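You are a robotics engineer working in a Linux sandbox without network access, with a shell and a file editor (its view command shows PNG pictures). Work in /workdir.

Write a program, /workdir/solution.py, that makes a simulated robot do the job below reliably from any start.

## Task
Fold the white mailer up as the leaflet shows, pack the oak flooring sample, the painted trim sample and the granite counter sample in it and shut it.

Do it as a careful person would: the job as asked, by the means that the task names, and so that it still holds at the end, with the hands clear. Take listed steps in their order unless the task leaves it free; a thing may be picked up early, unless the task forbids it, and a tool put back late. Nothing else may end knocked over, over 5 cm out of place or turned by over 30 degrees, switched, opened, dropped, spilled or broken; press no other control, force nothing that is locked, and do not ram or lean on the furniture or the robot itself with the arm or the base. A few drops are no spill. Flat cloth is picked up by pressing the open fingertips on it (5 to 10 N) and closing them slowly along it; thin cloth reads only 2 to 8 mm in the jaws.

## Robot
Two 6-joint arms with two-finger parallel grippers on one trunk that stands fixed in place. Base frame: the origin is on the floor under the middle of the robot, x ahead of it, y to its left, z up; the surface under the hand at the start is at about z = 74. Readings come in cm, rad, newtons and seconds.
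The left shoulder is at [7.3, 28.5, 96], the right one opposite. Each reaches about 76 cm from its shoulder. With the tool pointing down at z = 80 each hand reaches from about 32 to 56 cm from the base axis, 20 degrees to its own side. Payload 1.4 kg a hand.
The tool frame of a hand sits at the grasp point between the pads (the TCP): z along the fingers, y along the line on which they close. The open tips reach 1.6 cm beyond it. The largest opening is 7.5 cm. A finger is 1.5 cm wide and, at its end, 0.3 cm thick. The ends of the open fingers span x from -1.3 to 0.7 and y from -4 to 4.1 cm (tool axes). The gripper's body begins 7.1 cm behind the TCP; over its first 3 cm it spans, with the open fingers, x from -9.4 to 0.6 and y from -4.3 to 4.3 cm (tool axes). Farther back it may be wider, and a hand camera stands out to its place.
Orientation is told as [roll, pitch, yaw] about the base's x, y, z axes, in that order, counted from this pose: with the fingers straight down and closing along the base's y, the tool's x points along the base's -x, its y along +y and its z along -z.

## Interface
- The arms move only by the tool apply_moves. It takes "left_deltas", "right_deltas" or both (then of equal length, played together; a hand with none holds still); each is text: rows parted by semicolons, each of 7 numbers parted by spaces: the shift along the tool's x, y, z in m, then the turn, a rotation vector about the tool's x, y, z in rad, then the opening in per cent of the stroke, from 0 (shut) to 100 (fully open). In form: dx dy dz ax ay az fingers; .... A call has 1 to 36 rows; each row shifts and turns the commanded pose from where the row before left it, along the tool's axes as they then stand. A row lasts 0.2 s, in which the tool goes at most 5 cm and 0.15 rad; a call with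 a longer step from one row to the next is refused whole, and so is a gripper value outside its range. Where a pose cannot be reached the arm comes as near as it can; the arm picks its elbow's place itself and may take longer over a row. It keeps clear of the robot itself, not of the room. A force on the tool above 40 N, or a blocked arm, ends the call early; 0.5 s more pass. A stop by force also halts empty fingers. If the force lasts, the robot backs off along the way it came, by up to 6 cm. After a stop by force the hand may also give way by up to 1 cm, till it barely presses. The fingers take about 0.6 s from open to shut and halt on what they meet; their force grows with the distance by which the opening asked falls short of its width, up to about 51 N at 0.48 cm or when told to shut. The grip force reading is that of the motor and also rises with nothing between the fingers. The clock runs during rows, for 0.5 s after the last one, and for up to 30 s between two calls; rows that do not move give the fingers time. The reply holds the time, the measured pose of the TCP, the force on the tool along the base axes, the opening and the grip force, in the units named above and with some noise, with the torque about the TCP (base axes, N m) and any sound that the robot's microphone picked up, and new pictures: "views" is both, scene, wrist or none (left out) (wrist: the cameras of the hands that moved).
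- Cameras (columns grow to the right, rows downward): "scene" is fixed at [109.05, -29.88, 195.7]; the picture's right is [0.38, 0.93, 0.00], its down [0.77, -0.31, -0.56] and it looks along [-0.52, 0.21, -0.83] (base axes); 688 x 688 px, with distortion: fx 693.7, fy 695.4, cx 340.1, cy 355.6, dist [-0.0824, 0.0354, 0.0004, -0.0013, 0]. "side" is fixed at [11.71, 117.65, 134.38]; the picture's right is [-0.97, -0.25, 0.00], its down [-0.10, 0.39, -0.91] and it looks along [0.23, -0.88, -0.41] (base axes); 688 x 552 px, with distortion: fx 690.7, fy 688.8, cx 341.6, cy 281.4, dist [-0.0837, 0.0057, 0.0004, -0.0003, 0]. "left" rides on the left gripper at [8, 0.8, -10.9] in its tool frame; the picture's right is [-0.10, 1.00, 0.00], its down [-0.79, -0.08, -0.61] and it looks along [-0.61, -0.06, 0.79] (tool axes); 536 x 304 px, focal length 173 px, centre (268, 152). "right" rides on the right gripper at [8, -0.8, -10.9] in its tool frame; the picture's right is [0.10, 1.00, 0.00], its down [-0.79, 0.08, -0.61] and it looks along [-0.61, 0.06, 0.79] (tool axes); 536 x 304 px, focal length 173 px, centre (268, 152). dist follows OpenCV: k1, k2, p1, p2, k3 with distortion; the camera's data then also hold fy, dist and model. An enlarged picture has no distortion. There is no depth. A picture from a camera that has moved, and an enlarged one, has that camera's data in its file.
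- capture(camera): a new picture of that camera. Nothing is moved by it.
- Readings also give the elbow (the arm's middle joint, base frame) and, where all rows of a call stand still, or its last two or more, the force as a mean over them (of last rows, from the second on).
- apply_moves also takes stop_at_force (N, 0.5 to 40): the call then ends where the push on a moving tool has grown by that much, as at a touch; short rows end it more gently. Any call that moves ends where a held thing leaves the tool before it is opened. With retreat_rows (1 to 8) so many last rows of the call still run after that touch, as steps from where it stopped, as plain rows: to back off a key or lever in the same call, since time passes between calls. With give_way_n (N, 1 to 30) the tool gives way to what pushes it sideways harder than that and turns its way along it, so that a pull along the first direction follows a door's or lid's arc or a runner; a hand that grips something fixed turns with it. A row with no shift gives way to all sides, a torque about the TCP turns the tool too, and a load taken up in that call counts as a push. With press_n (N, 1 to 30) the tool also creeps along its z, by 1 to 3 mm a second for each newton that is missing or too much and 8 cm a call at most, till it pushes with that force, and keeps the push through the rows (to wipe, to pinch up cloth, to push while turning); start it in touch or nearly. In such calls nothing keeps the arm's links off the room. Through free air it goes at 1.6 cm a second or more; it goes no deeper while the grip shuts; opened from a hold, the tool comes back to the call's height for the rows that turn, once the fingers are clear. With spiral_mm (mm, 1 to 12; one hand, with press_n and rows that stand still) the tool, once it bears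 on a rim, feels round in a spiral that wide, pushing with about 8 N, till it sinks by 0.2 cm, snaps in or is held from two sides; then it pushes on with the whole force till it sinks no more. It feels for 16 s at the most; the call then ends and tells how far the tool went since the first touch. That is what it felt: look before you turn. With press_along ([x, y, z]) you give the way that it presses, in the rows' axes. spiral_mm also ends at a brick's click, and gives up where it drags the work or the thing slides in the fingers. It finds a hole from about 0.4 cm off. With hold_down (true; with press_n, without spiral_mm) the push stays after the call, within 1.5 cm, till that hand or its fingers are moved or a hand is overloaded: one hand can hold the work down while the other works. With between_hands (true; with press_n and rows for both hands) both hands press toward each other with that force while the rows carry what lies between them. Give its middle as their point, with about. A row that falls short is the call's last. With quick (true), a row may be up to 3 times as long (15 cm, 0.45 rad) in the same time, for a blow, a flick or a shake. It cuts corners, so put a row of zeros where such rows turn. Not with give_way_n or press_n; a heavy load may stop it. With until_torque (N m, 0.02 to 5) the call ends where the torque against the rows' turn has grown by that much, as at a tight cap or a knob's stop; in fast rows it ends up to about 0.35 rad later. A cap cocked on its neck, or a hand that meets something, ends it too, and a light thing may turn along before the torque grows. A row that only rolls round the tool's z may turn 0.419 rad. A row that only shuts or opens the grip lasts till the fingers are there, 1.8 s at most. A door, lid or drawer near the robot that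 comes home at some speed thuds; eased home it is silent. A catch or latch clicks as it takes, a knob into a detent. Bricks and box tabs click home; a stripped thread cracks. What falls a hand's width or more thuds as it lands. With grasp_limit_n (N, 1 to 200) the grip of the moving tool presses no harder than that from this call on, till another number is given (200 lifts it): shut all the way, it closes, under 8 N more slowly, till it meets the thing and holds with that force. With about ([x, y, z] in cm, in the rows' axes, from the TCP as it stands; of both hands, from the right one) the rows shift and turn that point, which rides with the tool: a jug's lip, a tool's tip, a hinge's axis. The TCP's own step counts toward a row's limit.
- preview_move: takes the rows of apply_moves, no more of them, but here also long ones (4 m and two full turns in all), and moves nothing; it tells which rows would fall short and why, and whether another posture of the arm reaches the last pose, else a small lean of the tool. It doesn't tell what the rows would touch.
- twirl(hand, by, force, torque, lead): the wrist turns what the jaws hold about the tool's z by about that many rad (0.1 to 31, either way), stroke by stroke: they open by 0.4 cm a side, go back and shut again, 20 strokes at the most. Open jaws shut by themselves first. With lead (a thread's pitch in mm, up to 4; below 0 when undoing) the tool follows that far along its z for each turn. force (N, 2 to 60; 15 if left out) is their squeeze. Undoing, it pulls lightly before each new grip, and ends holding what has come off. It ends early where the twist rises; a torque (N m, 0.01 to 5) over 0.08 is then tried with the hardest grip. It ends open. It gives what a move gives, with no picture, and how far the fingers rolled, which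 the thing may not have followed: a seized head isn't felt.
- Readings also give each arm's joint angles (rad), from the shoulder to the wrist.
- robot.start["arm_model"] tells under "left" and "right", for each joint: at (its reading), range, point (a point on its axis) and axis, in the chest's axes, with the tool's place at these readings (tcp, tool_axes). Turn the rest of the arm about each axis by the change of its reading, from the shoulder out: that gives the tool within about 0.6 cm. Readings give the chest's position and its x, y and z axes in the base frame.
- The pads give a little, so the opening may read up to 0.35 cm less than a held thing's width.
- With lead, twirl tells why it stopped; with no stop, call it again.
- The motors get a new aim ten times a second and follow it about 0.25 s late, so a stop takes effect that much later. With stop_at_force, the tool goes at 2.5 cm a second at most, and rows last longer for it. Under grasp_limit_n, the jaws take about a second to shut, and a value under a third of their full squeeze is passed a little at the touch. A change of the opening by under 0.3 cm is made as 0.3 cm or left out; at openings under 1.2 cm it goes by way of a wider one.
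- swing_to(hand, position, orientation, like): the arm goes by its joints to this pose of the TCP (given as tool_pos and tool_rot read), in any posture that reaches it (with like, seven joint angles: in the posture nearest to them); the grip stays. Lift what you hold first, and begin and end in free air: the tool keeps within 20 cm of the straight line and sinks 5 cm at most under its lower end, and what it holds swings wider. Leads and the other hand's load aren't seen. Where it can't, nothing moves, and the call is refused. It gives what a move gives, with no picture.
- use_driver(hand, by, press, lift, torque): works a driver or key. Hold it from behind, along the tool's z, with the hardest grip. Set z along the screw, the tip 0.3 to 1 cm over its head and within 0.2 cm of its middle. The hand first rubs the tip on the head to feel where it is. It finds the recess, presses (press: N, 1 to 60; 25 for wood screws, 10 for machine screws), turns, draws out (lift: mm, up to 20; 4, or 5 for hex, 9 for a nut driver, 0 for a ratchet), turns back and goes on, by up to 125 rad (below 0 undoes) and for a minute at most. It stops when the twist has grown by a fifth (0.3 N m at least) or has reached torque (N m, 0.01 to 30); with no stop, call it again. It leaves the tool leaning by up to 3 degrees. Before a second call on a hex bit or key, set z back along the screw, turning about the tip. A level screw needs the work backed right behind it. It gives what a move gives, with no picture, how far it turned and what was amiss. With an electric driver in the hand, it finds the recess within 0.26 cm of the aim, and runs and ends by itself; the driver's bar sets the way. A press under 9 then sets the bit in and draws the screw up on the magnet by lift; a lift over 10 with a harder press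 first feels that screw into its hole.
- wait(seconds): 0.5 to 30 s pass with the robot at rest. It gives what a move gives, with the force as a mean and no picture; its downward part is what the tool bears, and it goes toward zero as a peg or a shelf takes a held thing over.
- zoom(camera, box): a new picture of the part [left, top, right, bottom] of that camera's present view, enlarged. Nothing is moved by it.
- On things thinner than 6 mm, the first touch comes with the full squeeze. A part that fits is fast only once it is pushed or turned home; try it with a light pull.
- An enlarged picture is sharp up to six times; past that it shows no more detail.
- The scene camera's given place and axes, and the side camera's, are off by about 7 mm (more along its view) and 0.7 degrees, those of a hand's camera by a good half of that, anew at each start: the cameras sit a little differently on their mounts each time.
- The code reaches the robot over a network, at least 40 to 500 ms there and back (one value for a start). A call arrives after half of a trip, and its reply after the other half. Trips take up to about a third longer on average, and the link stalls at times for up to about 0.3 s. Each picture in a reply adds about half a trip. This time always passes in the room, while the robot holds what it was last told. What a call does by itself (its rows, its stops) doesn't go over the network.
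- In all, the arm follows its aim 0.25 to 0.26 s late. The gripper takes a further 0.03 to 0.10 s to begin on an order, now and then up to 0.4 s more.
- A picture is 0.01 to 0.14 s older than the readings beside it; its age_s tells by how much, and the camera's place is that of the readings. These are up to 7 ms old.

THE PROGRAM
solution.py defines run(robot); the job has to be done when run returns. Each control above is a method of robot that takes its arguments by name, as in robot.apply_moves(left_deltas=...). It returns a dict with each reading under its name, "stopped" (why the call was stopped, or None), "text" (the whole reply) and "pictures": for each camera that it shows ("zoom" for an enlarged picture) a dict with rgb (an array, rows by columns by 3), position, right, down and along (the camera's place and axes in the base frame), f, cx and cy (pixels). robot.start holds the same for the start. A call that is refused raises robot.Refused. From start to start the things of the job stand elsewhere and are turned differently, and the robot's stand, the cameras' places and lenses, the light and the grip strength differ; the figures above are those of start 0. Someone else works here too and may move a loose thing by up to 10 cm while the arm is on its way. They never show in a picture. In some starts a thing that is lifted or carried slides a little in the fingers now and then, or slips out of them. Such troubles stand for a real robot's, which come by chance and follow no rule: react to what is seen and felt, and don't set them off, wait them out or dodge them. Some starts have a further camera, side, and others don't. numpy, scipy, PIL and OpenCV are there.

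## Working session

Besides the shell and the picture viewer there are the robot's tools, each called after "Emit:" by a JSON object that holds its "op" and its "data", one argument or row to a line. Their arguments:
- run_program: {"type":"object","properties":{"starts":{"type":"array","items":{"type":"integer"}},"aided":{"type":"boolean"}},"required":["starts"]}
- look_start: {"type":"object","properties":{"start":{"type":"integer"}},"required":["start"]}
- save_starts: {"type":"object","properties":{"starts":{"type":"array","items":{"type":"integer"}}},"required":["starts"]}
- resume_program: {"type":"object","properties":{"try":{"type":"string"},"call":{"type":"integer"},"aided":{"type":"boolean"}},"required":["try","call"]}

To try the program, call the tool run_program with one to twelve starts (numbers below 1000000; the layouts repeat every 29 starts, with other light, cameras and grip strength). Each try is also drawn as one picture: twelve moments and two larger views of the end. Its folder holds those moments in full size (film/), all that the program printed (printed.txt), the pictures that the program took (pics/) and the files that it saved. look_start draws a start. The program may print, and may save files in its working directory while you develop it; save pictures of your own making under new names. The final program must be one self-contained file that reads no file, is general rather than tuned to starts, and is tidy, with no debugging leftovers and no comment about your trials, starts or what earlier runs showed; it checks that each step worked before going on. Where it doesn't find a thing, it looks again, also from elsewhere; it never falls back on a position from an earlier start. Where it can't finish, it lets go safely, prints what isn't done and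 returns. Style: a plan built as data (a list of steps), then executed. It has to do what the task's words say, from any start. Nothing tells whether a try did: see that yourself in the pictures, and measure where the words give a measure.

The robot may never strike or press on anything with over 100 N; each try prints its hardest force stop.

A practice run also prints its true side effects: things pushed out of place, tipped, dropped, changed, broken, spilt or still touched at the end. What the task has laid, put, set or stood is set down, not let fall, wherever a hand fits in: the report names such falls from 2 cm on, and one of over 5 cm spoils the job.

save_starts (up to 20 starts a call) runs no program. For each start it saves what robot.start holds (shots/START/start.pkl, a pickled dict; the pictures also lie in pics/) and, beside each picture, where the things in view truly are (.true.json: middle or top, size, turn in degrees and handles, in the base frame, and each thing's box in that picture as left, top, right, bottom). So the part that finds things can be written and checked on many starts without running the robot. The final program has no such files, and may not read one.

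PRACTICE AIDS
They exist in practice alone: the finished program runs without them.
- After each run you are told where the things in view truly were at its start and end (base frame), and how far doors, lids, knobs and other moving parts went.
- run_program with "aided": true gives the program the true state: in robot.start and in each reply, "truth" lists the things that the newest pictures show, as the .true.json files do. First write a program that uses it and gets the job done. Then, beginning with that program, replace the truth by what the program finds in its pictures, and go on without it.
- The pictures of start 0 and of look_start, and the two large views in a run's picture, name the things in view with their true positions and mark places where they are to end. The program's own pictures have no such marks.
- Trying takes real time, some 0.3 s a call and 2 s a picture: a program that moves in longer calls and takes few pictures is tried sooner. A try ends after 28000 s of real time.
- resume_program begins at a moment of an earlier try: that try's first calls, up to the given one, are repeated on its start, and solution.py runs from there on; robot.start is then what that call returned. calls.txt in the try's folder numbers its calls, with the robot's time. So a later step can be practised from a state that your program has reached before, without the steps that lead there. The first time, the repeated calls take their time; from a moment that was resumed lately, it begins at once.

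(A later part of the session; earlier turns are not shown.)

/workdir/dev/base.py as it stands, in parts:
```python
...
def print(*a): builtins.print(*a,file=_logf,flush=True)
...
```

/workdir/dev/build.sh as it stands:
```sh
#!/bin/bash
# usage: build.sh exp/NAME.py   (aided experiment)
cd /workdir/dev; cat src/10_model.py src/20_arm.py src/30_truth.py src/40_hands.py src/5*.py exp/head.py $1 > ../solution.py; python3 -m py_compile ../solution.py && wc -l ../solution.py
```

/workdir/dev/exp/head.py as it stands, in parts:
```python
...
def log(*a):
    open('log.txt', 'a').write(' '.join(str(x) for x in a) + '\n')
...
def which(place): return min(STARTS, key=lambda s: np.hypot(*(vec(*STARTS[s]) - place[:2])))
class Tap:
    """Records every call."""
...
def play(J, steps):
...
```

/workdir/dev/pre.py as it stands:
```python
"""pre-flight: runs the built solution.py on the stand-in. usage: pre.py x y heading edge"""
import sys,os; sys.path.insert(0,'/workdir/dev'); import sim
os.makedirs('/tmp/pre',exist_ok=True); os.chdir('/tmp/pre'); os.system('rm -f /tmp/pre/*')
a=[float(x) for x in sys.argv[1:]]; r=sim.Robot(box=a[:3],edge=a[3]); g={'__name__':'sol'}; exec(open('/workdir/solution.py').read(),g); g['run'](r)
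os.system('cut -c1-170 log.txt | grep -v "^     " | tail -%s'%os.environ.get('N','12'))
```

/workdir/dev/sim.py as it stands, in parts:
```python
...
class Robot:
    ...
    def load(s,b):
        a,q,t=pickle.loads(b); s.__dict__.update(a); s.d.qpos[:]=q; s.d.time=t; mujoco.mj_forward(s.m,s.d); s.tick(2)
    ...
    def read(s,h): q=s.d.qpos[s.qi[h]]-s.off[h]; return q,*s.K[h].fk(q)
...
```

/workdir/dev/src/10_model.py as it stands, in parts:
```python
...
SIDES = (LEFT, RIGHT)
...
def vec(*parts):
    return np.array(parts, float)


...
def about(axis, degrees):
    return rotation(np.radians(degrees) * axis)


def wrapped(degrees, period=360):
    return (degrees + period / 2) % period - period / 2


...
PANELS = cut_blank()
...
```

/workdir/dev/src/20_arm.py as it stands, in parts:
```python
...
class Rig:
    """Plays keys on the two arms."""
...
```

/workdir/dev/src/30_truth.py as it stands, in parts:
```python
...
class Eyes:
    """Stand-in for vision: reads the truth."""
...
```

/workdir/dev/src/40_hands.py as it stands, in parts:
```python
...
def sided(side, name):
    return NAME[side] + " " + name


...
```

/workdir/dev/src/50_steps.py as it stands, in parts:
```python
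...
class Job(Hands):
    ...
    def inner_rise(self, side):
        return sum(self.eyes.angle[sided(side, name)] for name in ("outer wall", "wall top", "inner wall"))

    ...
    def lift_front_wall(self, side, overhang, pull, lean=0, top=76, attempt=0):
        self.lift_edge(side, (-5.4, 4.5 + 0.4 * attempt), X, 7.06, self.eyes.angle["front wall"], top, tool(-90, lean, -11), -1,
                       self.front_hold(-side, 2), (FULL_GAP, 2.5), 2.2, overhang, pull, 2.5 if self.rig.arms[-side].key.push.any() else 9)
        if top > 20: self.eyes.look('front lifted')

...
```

```bash
cd /workdir/dev; cat sim.py
```

```text
"""My own rough stand-in for the robot and the blank, for planning motions."""
import sys,os; sys.path.insert(0,os.path.dirname(__file__))
import numpy as np, mujoco, cv2, pickle
from scipy.spatial.transform import Rotation as Rot
from scipy.spatial import ConvexHull
from blank import PANELS,CARD
from kin import Kin
R0=np.diag([-1.,1,-1]); rv=lambda v:Rot.from_rotvec(v).as_matrix(); logr=lambda R:Rot.from_matrix(R).as_rotvec()
KP=np.array([70,69,63,15.7,12.8,11.2]); KD=np.array([5,5,5,1.2,1.1,.9]); FR=np.array([.3,.7,.65,.14,.12,.07])
HANDS=('left','right'); SIDE={'left':1,'right':-1}
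S=lambda v:' '.join('%.6f'%(x/100) for x in np.ravel(v))
def boxv(x0,x1,y0,y1,z0,z1): return np.array([(x,y,z) for x in(x0,x1) for y in(y0,y1) for z in(z0,z1)],float)
def cyl(a,b,r,n=10):
    a,b=np.array(a,float),np.array(b,float); d=(b-a)/np.linalg.norm(b-a); u=np.cross(d,[.3,.5,.81]); u/=np.linalg.norm(u); v=np.cross(d,u)
    return np.array([p+r*(u*np.cos(t)+v*np.sin(t)) for p in(a,b) for t in np.arange(n)*2*np.pi/n])
SAMPLES={'oak flooring sample':((10,5.4,1.6),.06,(120,62,38)),'painted trim sample':((9,5.4,1.6),.045,(110,140,105)),'granite counter sample':((7.6,5,1.6),.164,(110,100,95))}
GRIPS=('bearL','bearR')
class World:
    def __init__(s,box,samples,edge=26.,mu_card=.4,mu_pad=1.,mu_fin=1.,mu_table=.35):
        s.meshes={}; s.col={}; 
        def G(name,v,col,attr=''):
            s.meshes[name]=np.array(v,float); s.col[name]=col; return '<geom name="%s" type="mesh" mesh="%s" %s/>'%(name,name,attr)
        def arm(h):
            k=h[0]; bit,oth=(2,4) if k=='l' else (4,2); A='contype="%d" conaffinity="1" friction="%.2f .003 .0001" priority="2" mass="%%g"'%(bit,mu_fin); D=(45,45,48)
            J=lambda i,ax:'<joint name="%s%d" axis="%s" armature="%g" damping="%g" frictionloss="%g" solreffriction="0.005 1" solimpfriction="0.99 0.999 0.001"/>'%(k,i,ax,.03 if i<3 else .004,KD[i],FR[i])
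            fing=''
            for sg,f in((1,'p'),(-1,'n')):
                M=lambda v:np.array(v,float)*[1,sg,1]; th=lambda z:.3+(1.6-z)*.29
                sec=lambda z,x0,y0=.06:[(x0,y0,z),(.55,y0,z),(x0,th(z)*.6,z),(.55,th(z),z)]
                fing+='<body name="%s%s" gravcomp="1"><joint name="%s%s" type="slide" axis="0 %d 0" range="0 .0375" armature="1.5" damping="120" solreflimit=".004 1"/>'%(k,f,k,f,sg)
                fing+=G(k+f+'pad',M([(x,y,z) for y in(0,.1) for x,z in((-.6,1.6),(.55,1.6),(.55,-3),(-2.4,-3),(-2.4,-.3))]),D,(A%.005).replace('%.2f .003'%mu_fin,'%.2f .003'%mu_pad)+' condim="4"')
                fing+=G(k+f+'blade',M(sec(1.6,-.6)+sec(-2.4,-4.8)+sec(-4.4,-6.8)),D,A%.03)
                fing+=G(k+f+'web',M([(x,y,z) for y in(.06,1.3) for x,z in((-4.8,-2.4),(-9.4,-4.4),(-4.8,-4.4))]),D,A%.01)
                fing+=G(k+f+'base',M(boxv(-9.4,.6,.06,2.1,-5.6,-4.4)),D,A%.03)+'</body>'
            hand=G(k+'rail',boxv(-9.4,.6,-4.3,4.3,-7.8,-5.65),D,A%.2)+G(k+'barrel',cyl((-4.43,0,-7.8),(-4.43,0,-13.5),2.9),D,A%.25)+G(k+'motor',boxv(-9.4,-7.3,-1.4,1.4,-11,-7.8),D,A%.03)
            hand+=G(k+'mast',boxv(-1.6,8.4,-.45+.4*SIDE[h],.45+.4*SIDE[h],-12.6,-11.7),D,A%.01)+G(k+'cam',boxv(-1,1,-1,1,-1,1)@rv([0,.66,0])+[8.65,.85*SIDE[h],-11.75],D,A%.02)
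            e=Kin.L2*np.array([-np.sin(Kin.BEND),0,np.cos(Kin.BEND)])
            return ('<body name="%sb0" pos="%s" gravcomp="1">'%(k,S([6,30*SIDE[h],96]))+J(0,'0 0 1')+G(k+'sh',cyl((2,-3,0),(2,3,0),3.4),D,A%.5)+
              '<body pos="%s" gravcomp="1">'%S([2,0,0])+J(1,'0 1 0')+G(k+'up',cyl((0,0,0),(0,0,Kin.L1),3),(200,200,205),A%1)+
              '<body pos="%s" gravcomp="1">'%S([0,0,Kin.L1])+J(2,'0 1 0')+G(k+'fore',cyl((-6,0,2),e,2.7),(200,200,205),A%.8)+G(k+'elb',cyl((0,-3.5,0),(0,3.5,0),3.4),D,A%.2)+
              '<body pos="%s" gravcomp="1">'%S(e)+J(3,'0 1 0')+G(k+'w1',cyl((0,-3.3,0),(0,3.3,0),3),D,A%.3)+G(k+'w2',cyl((2.9,0,Kin.L3),(7,0,Kin.L3),3),D,A%.1)+G(k+'w3',boxv(2,5,-2,2,0,Kin.L3),D,A%.1)+
              '<body pos="%s" gravcomp="1">'%S([0,0,Kin.L3])+J(4,'1 0 0')+G(k+'w4',cyl((0,0,-2.5),(0,0,3.1),2.9),D,A%.3)+
              '<body name="%stool" pos="%s" gravcomp="1">'%(k,S(Kin.TOOL))+J(5,'0 0 1').replace('<joint','<joint pos="%s"'%S(-Kin.TOOL))+hand+fing+'</body>'*6)
        s.len={}
        def panel(n,o0):
            par,o,ax,poly=PANELS[n]; o=np.array([*o,0.]); p=np.array(poly,float)
            x='<body name="%s" pos="%s">'%(n,S(o-o0))
            if par is None: x='<body name="floor" pos="%s" euler="0 0 %g"><joint type="free" name="floor" armature=".002"/>'%(S([box[0],box[1],74+CARD/2]),np.radians(box[2]))
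            else:
                a=np.array(ax,float); on=p[np.abs((p-o[:2])@[-a[1],a[0]])<1e-3]@a; s.len[n]=on.max()-on.min()
                x+='<joint name="%s" axis="%g %g 0" range="-2 %g" armature="%g" damping="%g" stiffness="1" solreflimit=".004 1" solimplimit=".99 .999 .001"/>'%(n,*ax,2.47 if n=='front' else 3.002,2e-5*s.len[n],6e-4*s.len[n])
            if 'ear' in n: p[:,0]=np.sign(p[:,0])*np.maximum(np.abs(p[:,0]),np.where(np.abs(p[:,1])>9.1,5.75,5.75)+.25)
            x+=G(n,[(a-o[0],b-o[1],z) for a,b in p for z in(-CARD/2,CARD/2)],(215,200,180),'density="160" contype="1" conaffinity="7" friction="%g .001 .0001"'%mu_card)
            return x+''.join(panel(c,o) for c in PANELS if PANELS[c][0]==n)+'</body>'
        body=arm('left')+arm('right')+panel('floor',np.zeros(3))
        for n,(x,y,yaw,*z) in samples.items():
            d,m,c=SAMPLES[n]; k=n.split()[0]; body+='<body name="%s" pos="%s" euler="0 0 %g"><freejoint name="%s"/>'%(k,S([x,y,74.8+sum(z)]),np.radians(yaw),k)+G(k,boxv(-1,1,-1,1,-1,1)*d/2,c,'mass="%g" contype="1" conaffinity="7" friction=".45 .002 .0001"'%m)+'</body>'
        st='<geom name="table" type="box" pos="%s" size="%s" contype="1" conaffinity="7" priority="1" friction="%g .001 .0001"/>'%(S([edge+45,-5,72]),S([45,62,2]),mu_table); s.meshes['table']=boxv(-45,45,-62,62,-2,2); s.col['table']=(205,145,80)
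        st+=G('beam',boxv(-5,13,-38,38,85,91.5),(30,30,33),'contype="1" conaffinity="1"')+G('leaflet',[(edge+47+dx+t,y,z) for dx,z in((0,74),(9,100)) for t in(0,.5) for y in(0,45)],(220,215,205),'contype="1" conaffinity="7"')
        ex=''.join('<exclude body1="%s" body2="%s"/>'%(a+k,b+k) for k in'LR' for a,b in(('outer','inner'),))+''.join('<exclude body1="floor" body2="inner%s"/>'%k for k in 'LR')
        xml='<mujoco><compiler angle="radian"/><option timestep=".002" integrator="implicitfast" cone="elliptic" impratio="20"><flag multiccd="enable"/></option><default><geom solref=".005 1" solimp=".99 .999 .0003"/></default><asset>'+''.join('<mesh name="%s" vertex="%s"/>'%(n,S(v)) for n,v in s.meshes.items() if n!='table')+'</asset><worldbody>'+st+body+'</worldbody><contact>'+ex+'</contact><equality>'+''.join('<joint joint1="%sp" joint2="%sn" solref=".004 1" solimp=".99 .999 .001"/>'%(k,k) for k in'lr')+''.join('<weld name="%s%s" body1="%stool" body2="%s" active="false" solref=".005 1" solimp=".9999 .9999 .001" torquescale=".3"/>'%(k,n,k,n) for k in 'lr' for n in GRIPS)+'</equality></mujoco>'
        s.m=m=mujoco.MjModel.from_xml_string(xml); s.d=mujoco.MjData(m); s.faces={}
        for n,v in s.meshes.items():
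            h=ConvexHull(v); F={}
            for e,t in zip(h.equations,h.simplices): F.setdefault(tuple(np.round(e,3)),set()).update(t)
            out=[]
            for e,idx in F.items():
                p=v[list(idx)]; c=p.mean(0); u=(p[0]-c); w=np.cross(e[:3],u); out.append((np.array(e[:3]),p[np.argsort(np.arctan2((p-c)@w,(p-c)@u))]))
            s.faces[n]=out
    def pose(s,n):
        g=s.m.geom(n)
        if n=='table': return s.d.geom_xpos[g.id]*100,np.eye(3)
        b=g.bodyid[0]; return s.d.xpos[b]*100,s.d.xmat[b].reshape(3,3)
    def draw(s,pos,C,f,W,H,cx=None,cy=None,lines=True):
        cx=W/2 if cx is None else cx; cy=H/2 if cy is None else cy
        im=np.zeros((H,W,3),'u1'); im[:]=(120,100,85); zb=np.zeros((H,W),'f4'); L=np.array([.35,.25,.9])
        for n,F in s.faces.items():
            p,R=s.pose(n); A=C.T@R; t=C.T@(p-pos)
            for nr,v in F:
                q=v@A.T+t; nc=A@nr; d=nc@q[0]
                if d>=-1e-4 or q[:,2].max()<1.5: continue
                if q[:,2].min()<1.5:
                    o=[]
                    for a,b in zip(q,np.roll(q,-1,0)):
                        if a[2]>=1.5: o.append(a)
                        if (a[2]-1.5)*(b[2]-1.5)<0: o.append(a+(b-a)*(1.5-a[2])/(b[2]-a[2]))
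                    q=np.array(o)
                u=q[:,:2]/q[:,2:]*f+[cx,cy]; x0,y0=np.maximum(np.floor(u.min(0)),0).astype(int); x1,y1=np.minimum(np.ceil(u.max(0))+1,[W,H]).astype(int)
                if x1<=x0 or y1<=y0: continue
                mk=np.zeros((y1-y0,x1-x0),'u1'); pts=np.round((u-[x0,y0])*16).astype('i4'); cv2.fillConvexPoly(mk,pts,1,8,4)
                if lines: cv2.polylines(mk,[pts],True,2,1,8,4)
                iz=(nc[0]*(np.arange(x0,x1)-cx)[None]/f+nc[1]*(np.arange(y0,y1)-cy)[:,None]/f+nc[2])/d; iz=np.minimum(iz,1/q[:,2].min())
                k=(mk>0)&(iz>zb[y0:y1,x0:x1]); zb[y0:y1,x0:x1][k]=iz[k]; c=np.array(s.col[n],float)
                if n in PANELS and abs(nr[2])<.5: c=np.array([95.,65,40])
                if lines and c[0]<50: c=c*2.2 if n[0]=='l' else c*[2.6,2,2]
                c=c*(.62+.38*((R@nr)@L))
                im[y0:y1,x0:x1][k]=c; im[y0:y1,x0:x1][k&(mk==2)]=c*.55
        return im
class Refused(Exception): pass
class Robot:
    Refused=Refused
    def __init__(s,box=(38,0,0),samples=None,edge=26.,seed=0,err=0.,crease=.75,pics=False,**kw):
        if samples is None: samples={'oak flooring sample':(48,36,30),'painted trim sample':(52,-35,100),'granite counter sample':(38,-38,10)}
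        s.w=World(box,samples,edge,**kw); s.m,s.d=m,d=s.w.m,s.w.d; i=m.joint('floor').dofadr[0]; m.dof_armature[i:i+3]=.15; m.dof_armature[i+3:i+6]=.001; mujoco.mj_setConst(m,d); s.rng=rng=np.random.default_rng(seed); s.K={h:Kin(SIDE[h]) for h in HANDS}; s.names=list(samples); s.pics=pics
        s.qi={h:np.array([m.joint(h[0]+str(i)).qposadr[0] for i in range(6)]) for h in HANDS}; s.vi={h:np.array([m.joint(h[0]+str(i)).dofadr[0] for i in range(6)]) for h in HANDS}
        s.fq={h:[m.joint(h[0]+f).qposadr[0] for f in'pn'] for h in HANDS}; s.fv={h:[m.joint(h[0]+f).dofadr[0] for f in'pn'] for h in HANDS}
        s.off={h:err*rng.normal(size=6)*np.radians([.3,.3,.4,.8,.6,.8]) for h in HANDS}; s.mount={h:(err*rng.normal(size=3)*.2,err*rng.normal(size=3)*.004) for h in HANDS}
        s.cmd={'left':(np.array([27,0.,95]),R0),'right':(np.array([27,-28.,99]),R0)}; s.aim={h:s.K[h].ik(*s.cmd[h])[0] for h in HANDS}; s.servo={h:s.aim[h].copy() for h in HANDS}
        s.g={h:7.5 for h in HANDS}; s.gs=dict(s.g); s.lim={h:35. for h in HANDS}
        for h in HANDS: d.qpos[s.qi[h]]=s.aim[h]+s.off[h]; d.qpos[s.fq[h]]=.0375
        s.cn=list(s.w.len); s.cj=np.array([m.joint(n).id for n in s.cn]); s.cq=m.jnt_qposadr[s.cj]; s.cl=np.array([s.w.len[n] for n in s.cn]); n=len(s.cn)
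        s.org=np.zeros(n); s.sg=np.ones(n); s.set=np.zeros(n); s.emax=np.zeros(n); s.Mc=crease; s.locked=set(); s.sounds=[]; s.film=[]; s.every=0; s.hits={}; s.near={}; s.calls=0
        s.own={h:[m.geom(g).id for g in s.w.meshes if g[0]==h[0] and m.geom(g).contype[0] in(2,4) and g[1:] not in('sh','up','elb','ppad','npad')] for h in HANDS}
        mujoco.mj_forward(m,d); s.tick(10); s.start=s.reply('both')
    STATE='cmd aim servo g gs lim org sg set emax locked'.split()
    def save(s): return pickle.dumps(({k:getattr(s,k) for k in s.STATE},s.d.qpos.copy(),s.d.time))
    def load(s,b):
        a,q,t=pickle.loads(b); s.__dict__.update(a); s.d.qpos[:]=q; s.d.time=t; mujoco.mj_forward(s.m,s.d); s.tick(2)
    def angles(s): return dict(zip(s.cn,np.degrees(s.d.qpos[s.cq])))
    def tick(s,n=1):
        m,d=s.m,s.d
        for _ in range(n):
            th=np.degrees(d.qpos[s.cq]); rest=s.org+s.sg*s.set; fl=s.sg*(th-rest)<-8; s.org[fl]=rest[fl]; s.sg[fl]*=-1; s.set[fl]=0
            e=s.sg*(th-s.org); s.set=np.where(e>8,np.maximum(s.set,np.minimum(.5*e-1,e-8)),s.set); s.set+=np.where((e>8)&(s.set<.6*e),(.6*e-s.set)*.02/4,0); s.emax=np.maximum(s.emax,np.abs(th))
            k=s.Mc*s.cl/np.maximum(10,.5*s.emax)*57.3/100; rest=s.org+s.sg*s.set; A=dict(zip(s.cn,th))
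            for c in'LR':
                if c not in s.locked and A['outer'+c]>82 and A['top'+c]+A['inner'+c]+A['outer'+c]>265 and A['top'+c]>75: s.locked.add(c); s.sounds.append('a click')
                if c in s.locked:
                    for n in('outer','top','inner'): i=s.cn.index(n+c); k[i]=4; rest[i]=90
            m.jnt_stiffness[s.cj]=k; m.qpos_spring[s.cq]=np.radians(rest)
            for h in HANDS: s.servo[h]+=(s.aim[h]-s.servo[h])*.14; s.gs[h]+=np.clip(s.g[h]-s.gs[h],-.25,.25)
            for h in HANDS:
                w=d.qpos[s.fq[h]].sum()*100
                for n in GRIPS:
                    e=m.equality(h[0]+n).id
                    if s.gs[h]>.4: d.eq_active[e]=0
                    elif not d.eq_active[e] and .2<w<.4 and s.gs[h]<.01 and s.lim[h]>20:
                        T=s.touching()
                        if T.get((h[0]+'ppad',n),0)>10 and T.get((h[0]+'npad',n),0)>10:
                            a,b=m.body(h[0]+'tool').id,m.body(n).id; Ra,Rb=d.xmat[a].reshape(3,3),d.xmat[b].reshape(3,3)
                            m.eq_data[e,:3]=Rb.T@(d.xpos[a]-d.xpos[b]); m.eq_data[e,3:6]=0; m.eq_data[e,6:10]=np.roll(Rot.from_matrix(Ra.T@Rb).as_quat(),1); d.eq_active[e]=1
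            welded={h:any(d.eq_active[m.equality(h[0]+n).id] for n in GRIPS) for h in HANDS}
            for _ in range(5):
                for h in HANDS:
                    d.qfrc_applied[s.vi[h]]=KP*(s.servo[h]+s.off[h]-d.qpos[s.qi[h]]); w=d.qpos[s.fq[h]].sum()*100
                    d.qfrc_applied[s.fv[h]]=np.clip(106*(s.gs[h]-w-(.5 if s.gs[h]<.01 else 0)),-(3 if welded[h] else s.lim[h]),51)
                mujoco.mj_step(m,d,2)
            if s.every and int(d.time/s.every)!=int((d.time-.02)/s.every): s.snap()
    def snap(s,tag=''): s.film.append((s.d.time,tag,s.d.qpos.copy()))
    def touching(s):
        out={}; f=np.zeros(6)
        for i,c in enumerate(s.d.contact):
            a,b=(s.m.geom(g).name for g in c.geom); ra,rb=(s.m.geom_contype[g]>1 for g in c.geom)
            if ra or rb or 'leaflet' in(a,b) or 'beam' in(a,b):
                mujoco.mj_contactForce(s.m,s.d,i,f); k=(a,b) if ra else (b,a); out[k]=out.get(k,0)+f[0]
        return out
    def gap(s,moving=HANDS):
        '''smallest gaps: hand-hand, hand-elbow, hand-beam; a moving arm at its commanded pose, the other as it stands'''
        best={'hh':(6,'',''),'el':(16,'',''),'beam':(6,'','')}; B=s.m.geom('beam').id; X=s.d.geom_xpos; rb=s.m.geom_rbound; q0=s.d.qpos.copy()
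        for h in (*moving,None):
            s.d.qpos[:]=q0
            if h: s.d.qpos[s.qi[h]]=s.aim[h]
            mujoco.mj_kinematics(s.m,s.d)
            P=[('hh',a,b) for a in s.own['left'] for b in s.own['right']]+[('beam',a,B) for k in HANDS for a in s.own[k]]+[('el',a,s.m.geom(o+n).id) for k,o in zip(HANDS,'rl') for a in s.own[k] for n in('up','elb') if s.m.geom(a).name[1:]!='fore']
            for lo,k,a,b in sorted((((X[a][0]-rb[a])*100-13 if b==B else (np.linalg.norm(X[a]-X[b])-rb[a]-rb[b])*100),k,a,b) for k,a,b in P):
                if lo<best[k][0]:
                    x=s.dist(s.m.geom(a).name,s.m.geom(b).name)
                    if x<best[k][0]: best[k]=(float(round(x,1)),s.m.geom(a).name,s.m.geom(b).name)
        return best
    def dist(s,a,b):
        from scipy.optimize import nnls
        A,B=(s.w.meshes[n]@s.w.pose(n)[1].T+s.w.pose(n)[0] for n in(a,b)); c=A.mean(0); M=np.vstack([np.hstack([(A-c).T,(c-B).T]),1e3*np.r_[np.ones(len(A)),np.zeros(len(B))],1e3*np.r_[np.zeros(len(A)),np.ones(len(B))]])
        return nnls(M,np.array([0,0,0,1e3,1e3]))[1]
    def read(s,h): q=s.d.qpos[s.qi[h]]-s.off[h]; return q,*s.K[h].fk(q)
    def force(s,h):
        q,p,R=s.read(h); J=s.K[h].jac(q,p); J[:3]/=100; t=KP*(s.servo[h]-q)-KD*s.d.qvel[s.vi[h]]; return -np.linalg.solve(J@J.T+1e-4*np.eye(6),J@t)
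    def truth(s):
        p,R=s.w.pose('floor'); T=[{'name':'white mailer','centre':list(p),'yaw':np.degrees(np.arctan2(R[1,0],R[0,0]))-90,'tilt':np.degrees(np.arccos(min(1,R[2,2])))}]
        N={'fear':'front ear','bear':'back ear','outer':'outer wall','top':'wall top','inner':'inner wall','wing':'lid wing','front':'front wall','back':'back wall','lid':'lid','tuck':'tuck flap'}
        for n,a in s.angles().items(): T.append({'name':'white mailer '+(N[n] if n in N else {'L':'left ','R':'right '}[n[-1]]+N[n[:-1]]),'now':a})
        for n in s.names: p,R=s.w.pose(n.split()[0]); T.append({'name':n,'centre':list(p),'yaw':np.degrees(np.arctan2(R[1,0],R[0,0])),'size':SAMPLES[n][0]})
        return T
    def camera(s,name):
        if name in HANDS:
            k=SIDE[name]; c=np.array([8,.8*k,-10.9]); C=np.array([[-.1*k,1,0],[-.79,-.08*k,-.61],[-.61,-.06*k,.79]]).T; C=Rot.from_matrix(C).as_matrix()
            _,p,R=s.read(name); pt,Rt=s.w.pose(name[0]+'rail'); dp,dr=s.mount[name]; nom=(p+R@c,R@C); tr=(pt+Rt@(c+dp),Rt@rv(dr)@C); f,W,H=173,536,304
        else:
            pos=np.array([20,95,140.]); al=np.array([40,0,74])-pos; al/=np.linalg.norm(al); r=np.cross(al,[0,0,1]); r/=np.linalg.norm(r); nom=tr=(pos,np.c_[r,np.cross(al,r),al]); f,W,H=690,688,552
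        return nom,tr,f,W,H
    def picture(s,name,box=None):
        nom,tr,f,W,H=s.camera(name); cx,cy=W/2,H/2
        if box is not None: k=min(W/(box[2]-box[0]),H/(box[3]-box[1])); f*=k; cx=(cx-box[0])*k; cy=(cy-box[1])*k; W,H=int((box[2]-box[0])*k),int((box[3]-box[1])*k)
        rgb=cv2.resize(s.w.draw(*tr,2*f,2*W,2*H,2*cx+.5,2*cy+.5,False),(W,H),interpolation=cv2.INTER_AREA) if s.pics else np.zeros((H,W,3),'u1')
        return dict(rgb=rgb,position=nom[0],right=nom[1][:,0],down=nom[1][:,1],along=nom[1][:,2],f=f,cx=cx,cy=cy)
    def reply(s,views=None,stopped=None,**ex):
        s.calls+=1; r={'t':round(s.d.time,1),'stopped':stopped,'text':' '.join(s.sounds)+''.join('\n%s: %s short by 0.3 cm'%x for x in ex.items()),'pictures':{},'truth':s.truth(),**ex}; s.sounds=[]
        for h in HANDS:
            q,p,R=s.read(h); F=s.force(h); k=-SIDE[h]; w=s.d.qpos[s.fq[h]].sum()*100
            r.update({h+'_tool_pos':list(np.round(p,2)),h+'_tool_rot':list(Rot.from_matrix(R@R0).as_euler('xyz')),h+'_force':[round(float(x),1) for x in F[:3]],h+'_wrist_torque':list(F[3:]),h+'_gripper_width':round(float(w),2),h+'_gripper_force':float(abs(s.d.qfrc_applied[s.fv[h][0]])),h+'_joint angles':[k*q[0],q[1],0,q[2],q[3],k*q[4]+np.pi/2,k*q[5]]})
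        for c in{'both':('scene','side','left','right'),'scene':('scene','side'),'wrist':HANDS}.get(views,()): r['pictures'][c]=s.picture(c)
        return r
    def apply_moves(s,left_deltas=None,right_deltas=None,views=None,stop_at_force=None,grasp_limit_n=None,quick=False):
        rows={h:np.array([r.split() for r in t.split(';')],float) for h,t in(('left',left_deltas),('right',right_deltas)) if t}; n=len(next(iter(rows.values()))); k=3 if quick else 1
        for h,r in rows.items():
            if len(r)!=n or n>36 or np.linalg.norm(r[:,:3],axis=1).max()>.0501*k or np.linalg.norm(r[:,3:6],axis=1).max()>.1501*k or r[:,6].min()<0 or r[:,6].max()>100: raise Refused('bad rows')
            if grasp_limit_n: s.lim[h]=min(35,grasp_limit_n)
        s.tick(12); ex={}; stopped=None; F0={h:s.force(h)[:3] for h in rows}
        for i in range(n):
            a={h:s.cmd[h] for h in rows}; N=10
            if stop_at_force: N=max(10,int(max(np.linalg.norm(r[i,:3]) for r in rows.values())*100/2.5/.02))
            for j in range(1,N+1):
                for h,r in rows.items():
                    p,R=a[h]; p=p+R@r[i,:3]*100*j/N; R=R@rv(r[i,3:6]*j/N); q,mg=s.K[h].ik(p,R); s.cmd[h]=(p,R); s.g[h]=r[i,6]*.075
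                    if mg<0: ex[h+' hand out of reach, approached as far as the arm can']='row %d q %s margin %.2f'%(i+1,np.round(q,2),mg); q=np.clip(q,s.K[h].lo,s.K[h].hi)
                    s.aim[h]=q
                s.tick()
                if j%5==0:
                    for h in rows:
                        F=s.force(h)[:3]; u=a[h][1]@rows[h][i,:3]; u=u/(np.linalg.norm(u)+1e-9)
                        if np.linalg.norm(F)>46 or (stop_at_force and -(F-F0[h])@u>stop_at_force): stopped='force %s %.0f'%(h,np.linalg.norm(F))
                    if stopped: break
            for k,v in s.touching().items(): s.hits[k]=max(s.hits.get(k,0),v)
            for k,g in (s.gap(tuple(rows)) if os.environ.get('GAP','1')=='1' else {}).items():
                if g[1] and g[0]<s.near.get(k,(99,))[0]: s.near[k]=(*g,round(s.d.time,1))
            if ex: break
            if stopped:
                for h in rows: s.cmd[h]=s.read(h)[1:]; s.aim[h]=s.read(h)[0]
                break
            if all(np.abs(r[i,:6]).max()<1e-7 for r in rows.values()):
                for _ in range(40):
                    if all(abs(s.g[h]-s.gs[h])<.01 for h in rows): break
                    s.tick()
        for h in rows:
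            if any(k.startswith(h) for k in ex): s.cmd[h]=s.K[h].fk(s.aim[h])
        s.tick(25); return s.reply(views,stopped,**ex)
    def wait(s,seconds): s.tick(int(seconds/.02)); return s.reply()
    def capture(s,camera): s.tick(10); r={k:v for k,v in s.reply().items() if not k.startswith(HANDS)}; r['pictures'][camera]=s.picture(camera); return r
    def zoom(s,camera,box): s.tick(10); r={k:v for k,v in s.reply().items() if not k.startswith(HANDS)}; r['pictures']['zoom']=s.picture(camera,box); return r
    def sheet(s,views=((-60,25),),cols=4,size=420,span=44,film=None,at=(0,0,6),out='/workdir/pics/m.png'):
        q0=s.d.qpos.copy(); ims=[]
        for t,tag,q in film or s.film:
            s.d.qpos[:]=q; mujoco.mj_kinematics(s.m,s.d); p,R=s.w.pose('floor'); c=p+R@np.array(at,float)
            for az,el in views:
                az,el=np.radians([az,el]); al=-np.array([-np.cos(az)*np.cos(el),-np.sin(az)*np.cos(el),np.sin(el)]); r=np.cross(al,[0,0,1]); r/=np.linalg.norm(r)
                keep=s.w.faces; s.w.faces={k:v for k,v in keep.items() if k not in('beam','leaflet') and k[1:] not in('sh','up','elb','fore')}
                im=s.w.draw(c-150*al,np.c_[r,np.cross(al,r),al],size*150/span,size,int(size*.8))[...,::-1].copy(); s.w.faces=keep
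                cv2.putText(im,'%.1f %s'%(t,tag),(3,14),0,.5,(0,255,255),1); ims.append(im)
        while len(ims)%cols: ims.append(ims[0]*0)
        cv2.imwrite(out,np.vstack([np.hstack(ims[i:i+cols]) for i in range(0,len(ims),cols)])); s.d.qpos[:]=q0; mujoco.mj_forward(s.m,s.d)
if __name__=='__main__':
    import time; r=Robot(pics=True); t=time.time(); r.wait(5); print('5s in',time.time()-t,r.d.ncon,r.reply()['left_tool_pos']); r.snap(); r.sheet(views=((-60,25),(0,40)),cols=2,size=700,span=90)
    t=time.time(); r.capture('left'); print(time.time()-t)
```

```bash
cd /workdir; ls shots/0 shots/0/pics; python3 - <<'P'
import json,glob
for s in range(29):
    T={}
    for f in glob.glob('shots/%d/pics/*.true.json'%s):
        d=json.load(open(f))
        d=d if isinstance(d,list) else d.get('things',d)
        for t in d: T[t['name']]=t
    if s==0: print(list(T)); print(T['white mailer']); print(T['oak flooring sample'])
    o=[]
    for n in ('white mailer','oak flooring sample','painted trim sample','granite counter sample'):
        t=T.get(n); o.append('(%5.1f %5.1f %4.0f)'%(*t['centre'][:2],(t['yaw']+(90 if n[0]=='w' else 0)+180)%360-180) if t else 'none')
    print(s,*o,[ (n,[round(x) for x in t.get('centre',t.get('top'))[:2]]) for n,t in T.items() if 'mailer' not in n and 'sample' not in n])
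P
```

```text
shots/0:
pics
start.pkl

shots/0/pics:
000_left.json
000_left.png
000_left.true.json
000_right.json
000_right.png
000_right.true.json
000_scene.json
000_scene.png
000_scene.true.json
000_side.json
000_side.png
000_side.true.json
['white mailer', 'oak flooring sample', 'white mailer inside', 'painted trim sample', 'granite counter sample', 'white mailer left wall top', 'white mailer left outer wall', 'white mailer left inner wall', 'white mailer left front ear', 'white mailer left back ear', 'white mailer right front ear', 'white mailer front wall', 'white mailer back wall', 'white mailer left lid wing', 'white mailer right outer wall', 'white mailer right wall top']
{'name': 'white mailer', 'centre': [31.9, -15.1, 74.1], 'size': [18.6, 10.8, 0.3], 'yaw': -69.0, 'tilt': 0, 'foot_top_z': [74.0, 74.3], 'box': [155, 59, 260, 145]}
{'name': 'oak flooring sample', 'centre': [43.6, 31.4, 74.8], 'size': [10.0, 5.4, 1.6], 'yaw': 80.0, 'tilt': 0, 'foot_top_z': [74.0, 75.6], 'box': [402, 128, 471, 155]}
0 ( 31.9 -15.1   21) ( 43.6  31.4   80) ( 50.5 -41.6   10) ( 28.6 -39.9   11) []
1 ( 27.4  -9.0   24) ( 46.3  24.0 -123) ( 50.2 -25.7  -15) ( 32.2 -36.4   12) []
2 ( 28.7  -6.6    4) ( 36.5  26.0 -110) ( 53.7 -32.1  125) ( 46.9 -44.0 -121) []
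3 ( 29.7   3.5   -2) ( 41.1  31.3 -123) ( 37.7 -40.0  -87) ( 48.5 -20.7  174) []
4 ( 31.4  -7.4   -7) ( 32.7  26.5 -154) ( 50.1 -46.2 -136) ( 27.5 -42.5  122) []
5 ( 41.1  -4.9  -19) ( 59.5  29.6  101) ( 56.8 -31.6   44) ( 40.5 -33.6   28) []
6 ( 46.6  -1.5  -35) ( 53.6  33.5  -72) ( 53.8 -38.3   93) ( 33.0 -34.3 -163) []
7 ( 36.2  -7.3   -5) ( 52.5  18.7 -169) ( 49.7 -33.7 -134) ( 33.1 -37.6  133) []
8 ( 27.7   2.4  -28) ( 26.4  42.6  142) ( 42.1 -40.4  -79) ( 26.7 -29.1   31) []
9 ( 42.3  -3.1    8) ( 51.6  42.6  155) ( 63.4 -22.9  -78) ( 66.3 -35.2  -69) []
10 ( 38.4 -13.7    2) ( 52.5  15.6  -79) ( 54.6 -34.8  -42) ( 47.5 -46.1    2) []
11 ( 42.4  -3.4  -11) ( 57.6  37.0  -24) ( 72.6 -24.2  117) ( 46.4 -35.6  -72) []
12 ( 43.0  -4.9   18) ( 50.7  34.4 -176) ( 67.7 -20.8  141) ( 55.3 -44.1  -49) []
13 ( 39.1  -1.0  -37) ( 34.0  29.0  166) ( 47.8 -38.5  176) ( 30.4 -37.1   25) []
14 ( 41.3  10.7  -11) ( 39.4  47.0  150) ( 64.0 -12.5   -4) ( 44.6 -21.1   40) []
15 ( 27.5 -10.3  -26) ( 33.6  34.5   88) ( 46.0 -38.3  -61) ( 26.5 -33.5  166) []
16 ( 44.5   0.8  -13) ( 55.9  37.4 -149) ( 55.5 -35.0  136) ( 68.4 -23.4  175) []
17 ( 42.9  -3.2    2) ( 37.0  31.7  -17) ( 42.6 -41.2  -92) ( 56.5 -27.8   -4) []
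18 ( 44.2 -13.9   -6) ( 46.8  24.6  150) ( 60.8 -42.1  -74) ( 48.0 -50.6 -129) []
19 ( 36.2 -24.5  -47) ( 70.8 -20.5 -148) ( 38.5 -55.9  -26) (  8.7 -46.8  -77) []
20 ( 46.0   8.7   11) ( 53.7  46.9 -120) ( 68.8 -13.9 -134) ( 50.2 -25.3   18) []
21 ( 42.6  -1.4   -4) ( 46.6  39.7  104) ( 31.9 -20.6   79) ( 52.0 -38.4   33) []
22 ( 42.2   9.3  -19) ( 45.5  39.2   -1) ( 53.0 -21.1 -130) ( 40.0 -25.9   -8) []
23 ( 42.8  -4.4  -17) ( 56.8  27.3  -64) ( 67.8 -27.9  -32) ( 55.2 -40.2  133) []
24 ( 41.0   3.7   -1) ( 59.3  35.6 -178) ( 62.5 -27.6   48) ( 37.4 -31.6  -91) []
25 ( 39.4   3.9   -9) ( 41.2  39.4  143) ( 52.7 -32.2    8) ( 55.7 -18.2  105) []
26 ( 38.7   8.5  -15) ( 39.5  41.3 -145) ( 46.5 -34.6  -25) ( 49.1 -20.1  134) []
27 ( 33.1   4.4   10) ( 48.4  39.4 -161) ( 50.5 -36.0   41) ( 52.5 -16.5   -8) []
28 ( 34.7  -6.1  -25) ( 43.5  27.8  -19) ( 48.1 -52.7 -165) ( 55.3 -31.8   76) []
```

```bash
cd /workdir/dev; cat > lay.py <<'P'
"""layout facts + clearance of blank poses"""
import json,glob,sys,numpy as np,cv2
exec(open('/workdir/dev/src/10_model.py').read())
EDGE={**dict.fromkeys((1,2,3,8,15,27,19),16),**dict.fromkeys((0,4,7,13,26,28),21),**dict.fromkeys((6,10,17,21,22,24,25),26.3),**dict.fromkeys((5,9,11,12,14,16,18,20,23),31.3)}
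def layout(s):
    T={}
    for f in glob.glob('/workdir/shots/%d/pics/*.true.json'%s):
        d=json.load(open(f)); d=d if isinstance(d,list) else d.get('things',d)
        for t in d: T[t['name']]=t
    b=T['white mailer']; return vec(*b['centre'][:2],wrapped(b['yaw']+90)),{n:(vec(*t['centre'][:2],t['yaw']),t['size']) for n,t in T.items() if 'sample' in n}
def put(p,pts): return np.asarray(pts)[:,:2]@about(Z,p[2])[:2,:2].T+p[:2]
def rect(size): return np.array([(a*size[0]/2,b*size[1]/2) for a,b in((1,1),(-1,1),(-1,-1),(1,-1))])
def clear(p,S):
    out={}
    for n,(q,size) in S.items():
        r=put(q,rect(size)); pts=np.vstack([np.linspace(a,b,8) for a,b in zip(r,np.roll(r,1,0))])
        out[n[:3]]=round(min(-cv2.pointPolygonTest(put(p,P.outline).astype('f4'),tuple(x),True) for P in PANELS.values() for x in pts),1)
    return out
if __name__=='__main__':
    for s,goal in eval(sys.argv[1]):
        p,S=layout(s); C=[clear(q,S) for q in np.linspace(p,vec(*goal),8)]
        print(s,EDGE[s],p,goal,{k:min(c[k] for c in C) for k in C[0]},C[-1])
P
python3 lay.py "[(7,(37.5,-10,8)),(7,(37.5,-4,-18)),(7,(37.5,-6,-5)),(4,(37.5,-10,8)),(4,(37.5,-5,-20)),(4,(37.5,-6,-8)),(0,(37.5,-12,12)),(28,(37.5,-5,-22)),(13,(38,-2,-25)),(13,(38,-2,-12)),(2,(34.5,-9,4)),(2,(34.5,-11,8)),(8,(34,0,-22)),(15,(34.5,-7,-20)),(26,(38,4,-15))]"
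```

```text
7 21 [36.2 -7.3 -5. ] (37.5, -10, 8) {'oak': 4.7, 'pai': 0.9, 'gra': 0.8} {'oak': 9.1, 'pai': 0.9, 'gra': 1.9}
7 21 [36.2 -7.3 -5. ] (37.5, -4, -18) {'oak': -1.1, 'pai': 5.0, 'gra': 2.3} {'oak': -1.1, 'pai': 5.0, 'gra': 5.5}
7 21 [36.2 -7.3 -5. ] (37.5, -6, -5) {'oak': 3.2, 'pai': 5.8, 'gra': 2.3} {'oak': 3.2, 'pai': 6.6, 'gra': 3.7}
4 21 [31.4 -7.4 -7. ] (37.5, -10, 8) {'oak': 5.1, 'pai': 10.1, 'gra': 5.8} {'oak': 8.9, 'pai': 10.1, 'gra': 9.1}
4 21 [31.4 -7.4 -7. ] (37.5, -5, -20) {'oak': 5.0, 'pai': 15.8, 'gra': 7.0} {'oak': 7.7, 'pai': 15.8, 'gra': 10.5}
4 21 [31.4 -7.4 -7. ] (37.5, -6, -8) {'oak': 5.0, 'pai': 16.5, 'gra': 7.0} {'oak': 6.2, 'pai': 16.5, 'gra': 9.2}
0 21 [ 31.9 -15.1  21. ] (37.5, -12, 12) {'oak': 14.9, 'pai': 4.1, 'gra': 2.8} {'oak': 14.9, 'pai': 5.0, 'gra': 5.8}
28 21 [ 34.7  -6.1 -25. ] (37.5, -5, -22) {'oak': 6.3, 'pai': 21.9, 'gra': 3.3} {'oak': 6.3, 'pai': 23.2, 'gra': 3.3}
13 21 [ 39.1  -1.  -37. ] (38, -2, -25) {'oak': 6.5, 'pai': 11.2, 'gra': 7.6} {'oak': 6.5, 'pai': 12.5, 'gra': 7.6}
13 21 [ 39.1  -1.  -37. ] (38, -2, -12) {'oak': 2.9, 'pai': 10.8, 'gra': 7.8} {'oak': 2.9, 'pai': 10.8, 'gra': 7.8}
2 16 [28.7 -6.6  4. ] (34.5, -9, 4) {'oak': 4.6, 'pai': 4.9, 'gra': 9.1} {'oak': 5.3, 'pai': 4.9, 'gra': 9.1}
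2 16 [28.7 -6.6  4. ] (34.5, -11, 8) {'oak': 4.6, 'pai': 4.2, 'gra': 6.9} {'oak': 7.3, 'pai': 4.2, 'gra': 6.9}
8 16 [ 27.7   2.4 -28. ] (34, 0, -22) {'oak': 13.1, 'pai': 15.0, 'gra': 1.4} {'oak': 16.7, 'pai': 15.1, 'gra': 1.4}
15 16 [ 27.5 -10.3 -26. ] (34.5, -7, -20) {'oak': 12.5, 'pai': 4.0, 'gra': -1.9} {'oak': 12.5, 'pai': 6.2, 'gra': 1.0}
26 21 [ 38.7   8.5 -15. ] (38, 4, -15) {'oak': 4.7, 'pai': 12.2, 'gra': 3.0} {'oak': 8.4, 'pai': 12.2, 'gra': 3.0}
```

```bash
cd /workdir/dev; cat > exp/e18.py <<'P'
def run(robot):
    rig = Rig(Tap(robot)); J = Job(rig, Eyes(rig)); s = which(J.eyes.place); log('start', s, J.eyes.place); A = J.eyes.angle
    goal, side, pulls, work = {24: ((36, 1, -1), 1, (), None), 25: ((36, 1, -3), 1, (), None), 9: ((40, -2, 3), 1, (), None),
        4: ((37.5, -10, 8), 1, (0, 0, 1.2, 1.2, 0), (37, -6, -3)), 28: ((37.5, -5, -22), -1, (0, 0, 1.2, 1.2, 0), (37, -4, -12)),
        7: ((37.5, -6, -5), 1, (1.2, 1.2, 0, 1.2, 1.2), None), 2: ((34.5, -10, 6), 1, (1.2, 0, 1.2, 0, 0), (35, -7, 2)),
        0: ((37.5, -12, 12), 1, (1.2, 0, 1.2, 0, 1.2), (37, -8, 5))}[s]
    goal = vec(*goal); work = goal if work is None else vec(*work)
    if side < 0: J.hold_turn = (0, 0, 35)
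    J.trial = lambda pull: J.lift_front_wall(side, False, pull, 0, 6.5)
    plan = [('slide_to', goal, lambda: np.linalg.norm((J.eyes.place - goal) * [1, .5, .25]) < 1.0)]
    plan += [('trial', v) for v in pulls[:-1]]
    plan += [('lift_front_wall', side, not pulls, pulls[-1] if pulls else 0, 0, 76, lambda: A['front wall'] >= 22), ('fold_front_wall', side), ('fold_front_ear', 1), ('fold_front_ear', -1)]
    plan += [('slide_to', work, lambda: np.linalg.norm((J.eyes.place - work) * [1, .6, .25]) < 2)]
    for d in SIDES:
        plan += [('lift_back_ear', d, lambda d=d: A[sided(d, 'back ear')] > 14), ('fold_back_ear', d), ('lift_inner_wall', d, lambda d=d: J.inner_rise(d) > 11)]
    plan += [('raise_back_wall',), ('roll_side', 1), ('seat_side', 1), ('release_back_ear',), ('roll_side', -1), ('seat_side', -1), ('release_side', 1), ('release_side', -1)]
    plan += [('pack', n, i) for i, n in enumerate(('oak flooring sample', 'painted trim sample', 'granite counter sample'))]
    plan += [('fold_tuck',), ('fold_wing', 1), ('release_lid',), ('fold_wing', -1), ('release_wings',), ('shut_lid',)]
    play(J, plan)
P
./build.sh exp/e18.py; (time GAP=0 N=100 python3 pre.py 34.7 -6.1 -25 21) 2>&1 | tail -110 | cut -c1-150; grep -E "Traceback|IK|TROUB|TOP" /tmp/pre/log.txt
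```

```text
770 ../solution.py
== slide_to [array([ 37.5,  -5. , -22. ])] call 0
0 slid         t7 [ 38.7  -4.7 -20.9] tilt 0  
== slide_to [array([ 37.5,  -5. , -22. ])] call 6
1 slid         t13 [ 36.7  -5.1 -22.4] tilt 0  
== trial [0] call 12
== trial [0] call 17
== trial [1.2] call 21
== trial [1.2] call 28
== lift_front_wall [-1, False, 0, 0, 76] call 35
2 front lifted t64 [ 36.3  -5.1 -12.5] tilt 0 fw=7 
== lift_front_wall [-1, False, 0, 0, 76] call 42
3 front lifted t73 [36.9 -5.4 -8.7] tilt 0 fw=33 
== fold_front_wall [-1] call 49
4 front over   t89 [37.  -5.5 -8.2] tilt 0 fw=142 
5 front folded t91 [37.  -5.5 -8.1] tilt 0 fw=82 
== fold_front_ear [1] call 59
6 wall held    t99 [ 37.5  -5.8 -11.3] tilt 0 fw=85 
7 front ear    t105 [ 37.7  -6.2 -12.3] tilt 0 lfe=86 
8 released     t108 [ 37.7  -6.1 -12.1] tilt 0 fw=82 
== fold_front_ear [-1] call 68
9 wall held    t112 [38.2 -6.  -9.1] tilt 0 fw=85 
10 front ear    t119 [38.5 -5.7 -7.9] tilt 0 rfe=85 
11 released     t121 [38.5 -5.7 -7.9] tilt 0 fw=83 
== slide_to [array([ 37.,  -4., -12.])] call 77
12 slid         t129 [ 36.7  -3.8 -12.6] tilt 0  
== lift_back_ear [1] call 83
13 ear lifted   t141 [ 36.7  -3.9 -12.8] tilt 0 lbe=37 
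== fold_back_ear [1] call 90
14 ear folded   t149 [ 36.7  -3.9 -12.8] tilt 0 lbe=85 
== lift_inner_wall [1] call 95
15 inner lifted t160 [ 36.7  -3.9 -12.8] tilt 0 lwt=9 liw=22 
== lift_back_ear [-1] call 101
16 ear lifted   t174 [ 36.8  -3.8 -12.5] tilt 0 rbe=32 
== fold_back_ear [-1] call 108
17 ear folded   t182 [ 36.8  -3.8 -12.4] tilt 0 rbe=87 
== lift_inner_wall [-1] call 113
18 inner lifted t193 [ 36.8  -3.8 -12.4] tilt 0 rwt=9 riw=22 
== raise_back_wall [] call 119
19 over ear     t200 [ 36.8  -3.8 -12.4] tilt 0  
20 back half    t205 [ 36.7  -3.8 -12. ] tilt 0 bw=42 lbe=90 
21 over ear     t209 [ 36.4  -3.6 -12.4] tilt 0  
22 both         t211 [ 36.4  -3.6 -12.3] tilt 0 rbe=90 
23 left off     t214 [ 36.4  -3.6 -12.3] tilt 0 lbe=85 
24 back held    t216 [ 37.2  -3.4 -16.9] tilt 0 bw=88 lid=-7 tuck=-2 rbe=86 
== roll_side [1] call 141
25 outer up     t228 [ 37.4  -3.3 -17.7] tilt 0 lid=-9 tuck=-0 lfe=88 lbe=89 low=84 lwt=15 liw=32 lw=-2 
26 inner down   t231 [ 37.6  -3.3 -19. ] tilt 0 low=88 lwt=79 liw=66 rbe=84 
   call 149 a click
27 pinched      t233 [ 37.6  -3.3 -19.3] tilt 0 lfe=90 lwt=87 liw=93 
== seat_side [1] call 150
28 pushed       t235 [ 37.7  -3.4 -19.7] tilt 0 fw=84 lwt=90 liw=90 
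== release_back_ear [] call 155
29 ear let go   t239 [ 37.7  -3.4 -19.9] tilt 0 bw=85 low=90 rbe=87 
== roll_side [-1] call 157
30 outer up     t250 [ 37.7  -3.3 -20.2] tilt 0 rfe=88 row=84 rwt=15 riw=33 
31 inner down   t254 [ 37.7  -3.3 -20.2] tilt 0 rbe=89 row=88 rwt=82 riw=60 
   call 165 a click
32 pinched      t255 [ 37.7  -3.3 -20.2] tilt 0 row=90 rwt=90 riw=90 
== seat_side [-1] call 166
33 pushed       t258 [ 37.8  -3.2 -19.6] tilt 0 rfe=90 
== release_side [1] call 171
34 side let go  t261 [ 37.7  -3.3 -19.1] tilt 0  
== release_side [-1] call 176
35 side let go  t264 [ 37.7  -3.3 -19.1] tilt 0  
== pack ['oak flooring sample', 0] call 181
36 gripped      t271 [ 37.7  -3.3 -19.1] tilt 0  
37 over box     t278 [ 37.7  -3.3 -19.1] tilt 0  
38 set down     t282 [ 37.8  -3.3 -19. ] tilt 0  
39 packed       t287 [ 37.8  -3.3 -19. ] tilt 0  
== pack ['painted trim sample', 1] call 196
40 gripped      t294 [ 37.8  -3.3 -19. ] tilt 0  
41 over box     t302 [ 37.8  -3.3 -19. ] tilt 0  
42 set down     t305 [ 37.8  -3.3 -19. ] tilt 0  
43 packed       t310 [ 37.8  -3.3 -19. ] tilt 0  
== pack ['granite counter sample', 2] call 211
44 gripped      t316 [ 37.8  -3.3 -19. ] tilt 0  
45 over box     t321 [ 37.8  -3.3 -19. ] tilt 0  
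46 set down     t324 [ 37.8  -3.3 -19. ] tilt 0  
47 packed       t328 [ 37.8  -3.3 -19. ] tilt 0  
== fold_tuck [] call 226
48 lid held     t336 [ 37.9  -3.1 -19.8] tilt 0 lid=5 
49 tuck over    t343 [ 37.5  -3.  -19.7] tilt 0 tuck=137 
50 tuck folded  t346 [ 37.6  -3.  -19.9] tilt 0 tuck=73 
== fold_wing [1] call 237
51 wing swept   t350 [ 37.4  -3.  -19.9] tilt 0 lw=122 
52 wing pinched t352 [ 37.2  -3.1 -18.5] tilt 0 lw=172 
== release_lid [] call 241
53 lid let go   t356 [ 36.8  -3.7 -18.1] tilt 0  
== fold_wing [-1] call 246
54 wing swept   t360 [ 36.3  -3.8 -18.2] tilt 0 rw=132 
55 wing pinched t362 [ 36.3  -3.4 -20.1] tilt 0 rw=172 
== release_wings [] call 250
56 wings let go t366 [ 36.4  -3.3 -20.6] tilt 0 lid=-0 lw=102 rw=96 
== shut_lid [] call 256
57 by lid       t369 [ 36.4  -3.3 -20.6] tilt 0  
58 lid 47       t374 [ 36.1  -3.3 -19.2] tilt 0 lid=45 tuck=113 
59 lid 63       t376 [ 36.4  -3.5 -20.8] tilt 0 lid=67 tuck=102 
60 lid down     t380 [ 36.4  -3.4 -20.7] tilt 0 bw=89 lid=93 tuck=86 
61 lid let go   t382 [ 36.3  -3.4 -20.6] tilt 0 bw=85 lid=50 tuck=73 
62 end          t386 [ 36.3  -3.4 -20.6] tilt 0  

real	0m53.435s
user	0m53.478s
sys	0m0.103s
      TOP 6: 4.2 [-0.  -0.  -0.1] [ 37.04  -5.39 -20.22]
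      TOP 6: 4.5 [-0.1 -0.  -0.1] [ 37.24  -5.53 -18.89]
      TOP 6: 3.8 [-0.   0.  -0.2] [ 36.55  -5.24 -16.86]
      TOP 6: 4.2 [-0.   0.  -0.2] [ 35.81  -4.9  -15.23]
      TOP 76: 7.5 [ 0.2 -0.7 -0.2] [ 36.29  -5.12 -12.52]
      TOP 76: 65.0 [-1.5  0.  -0.2] [36.93 -5.43 -8.71]
```

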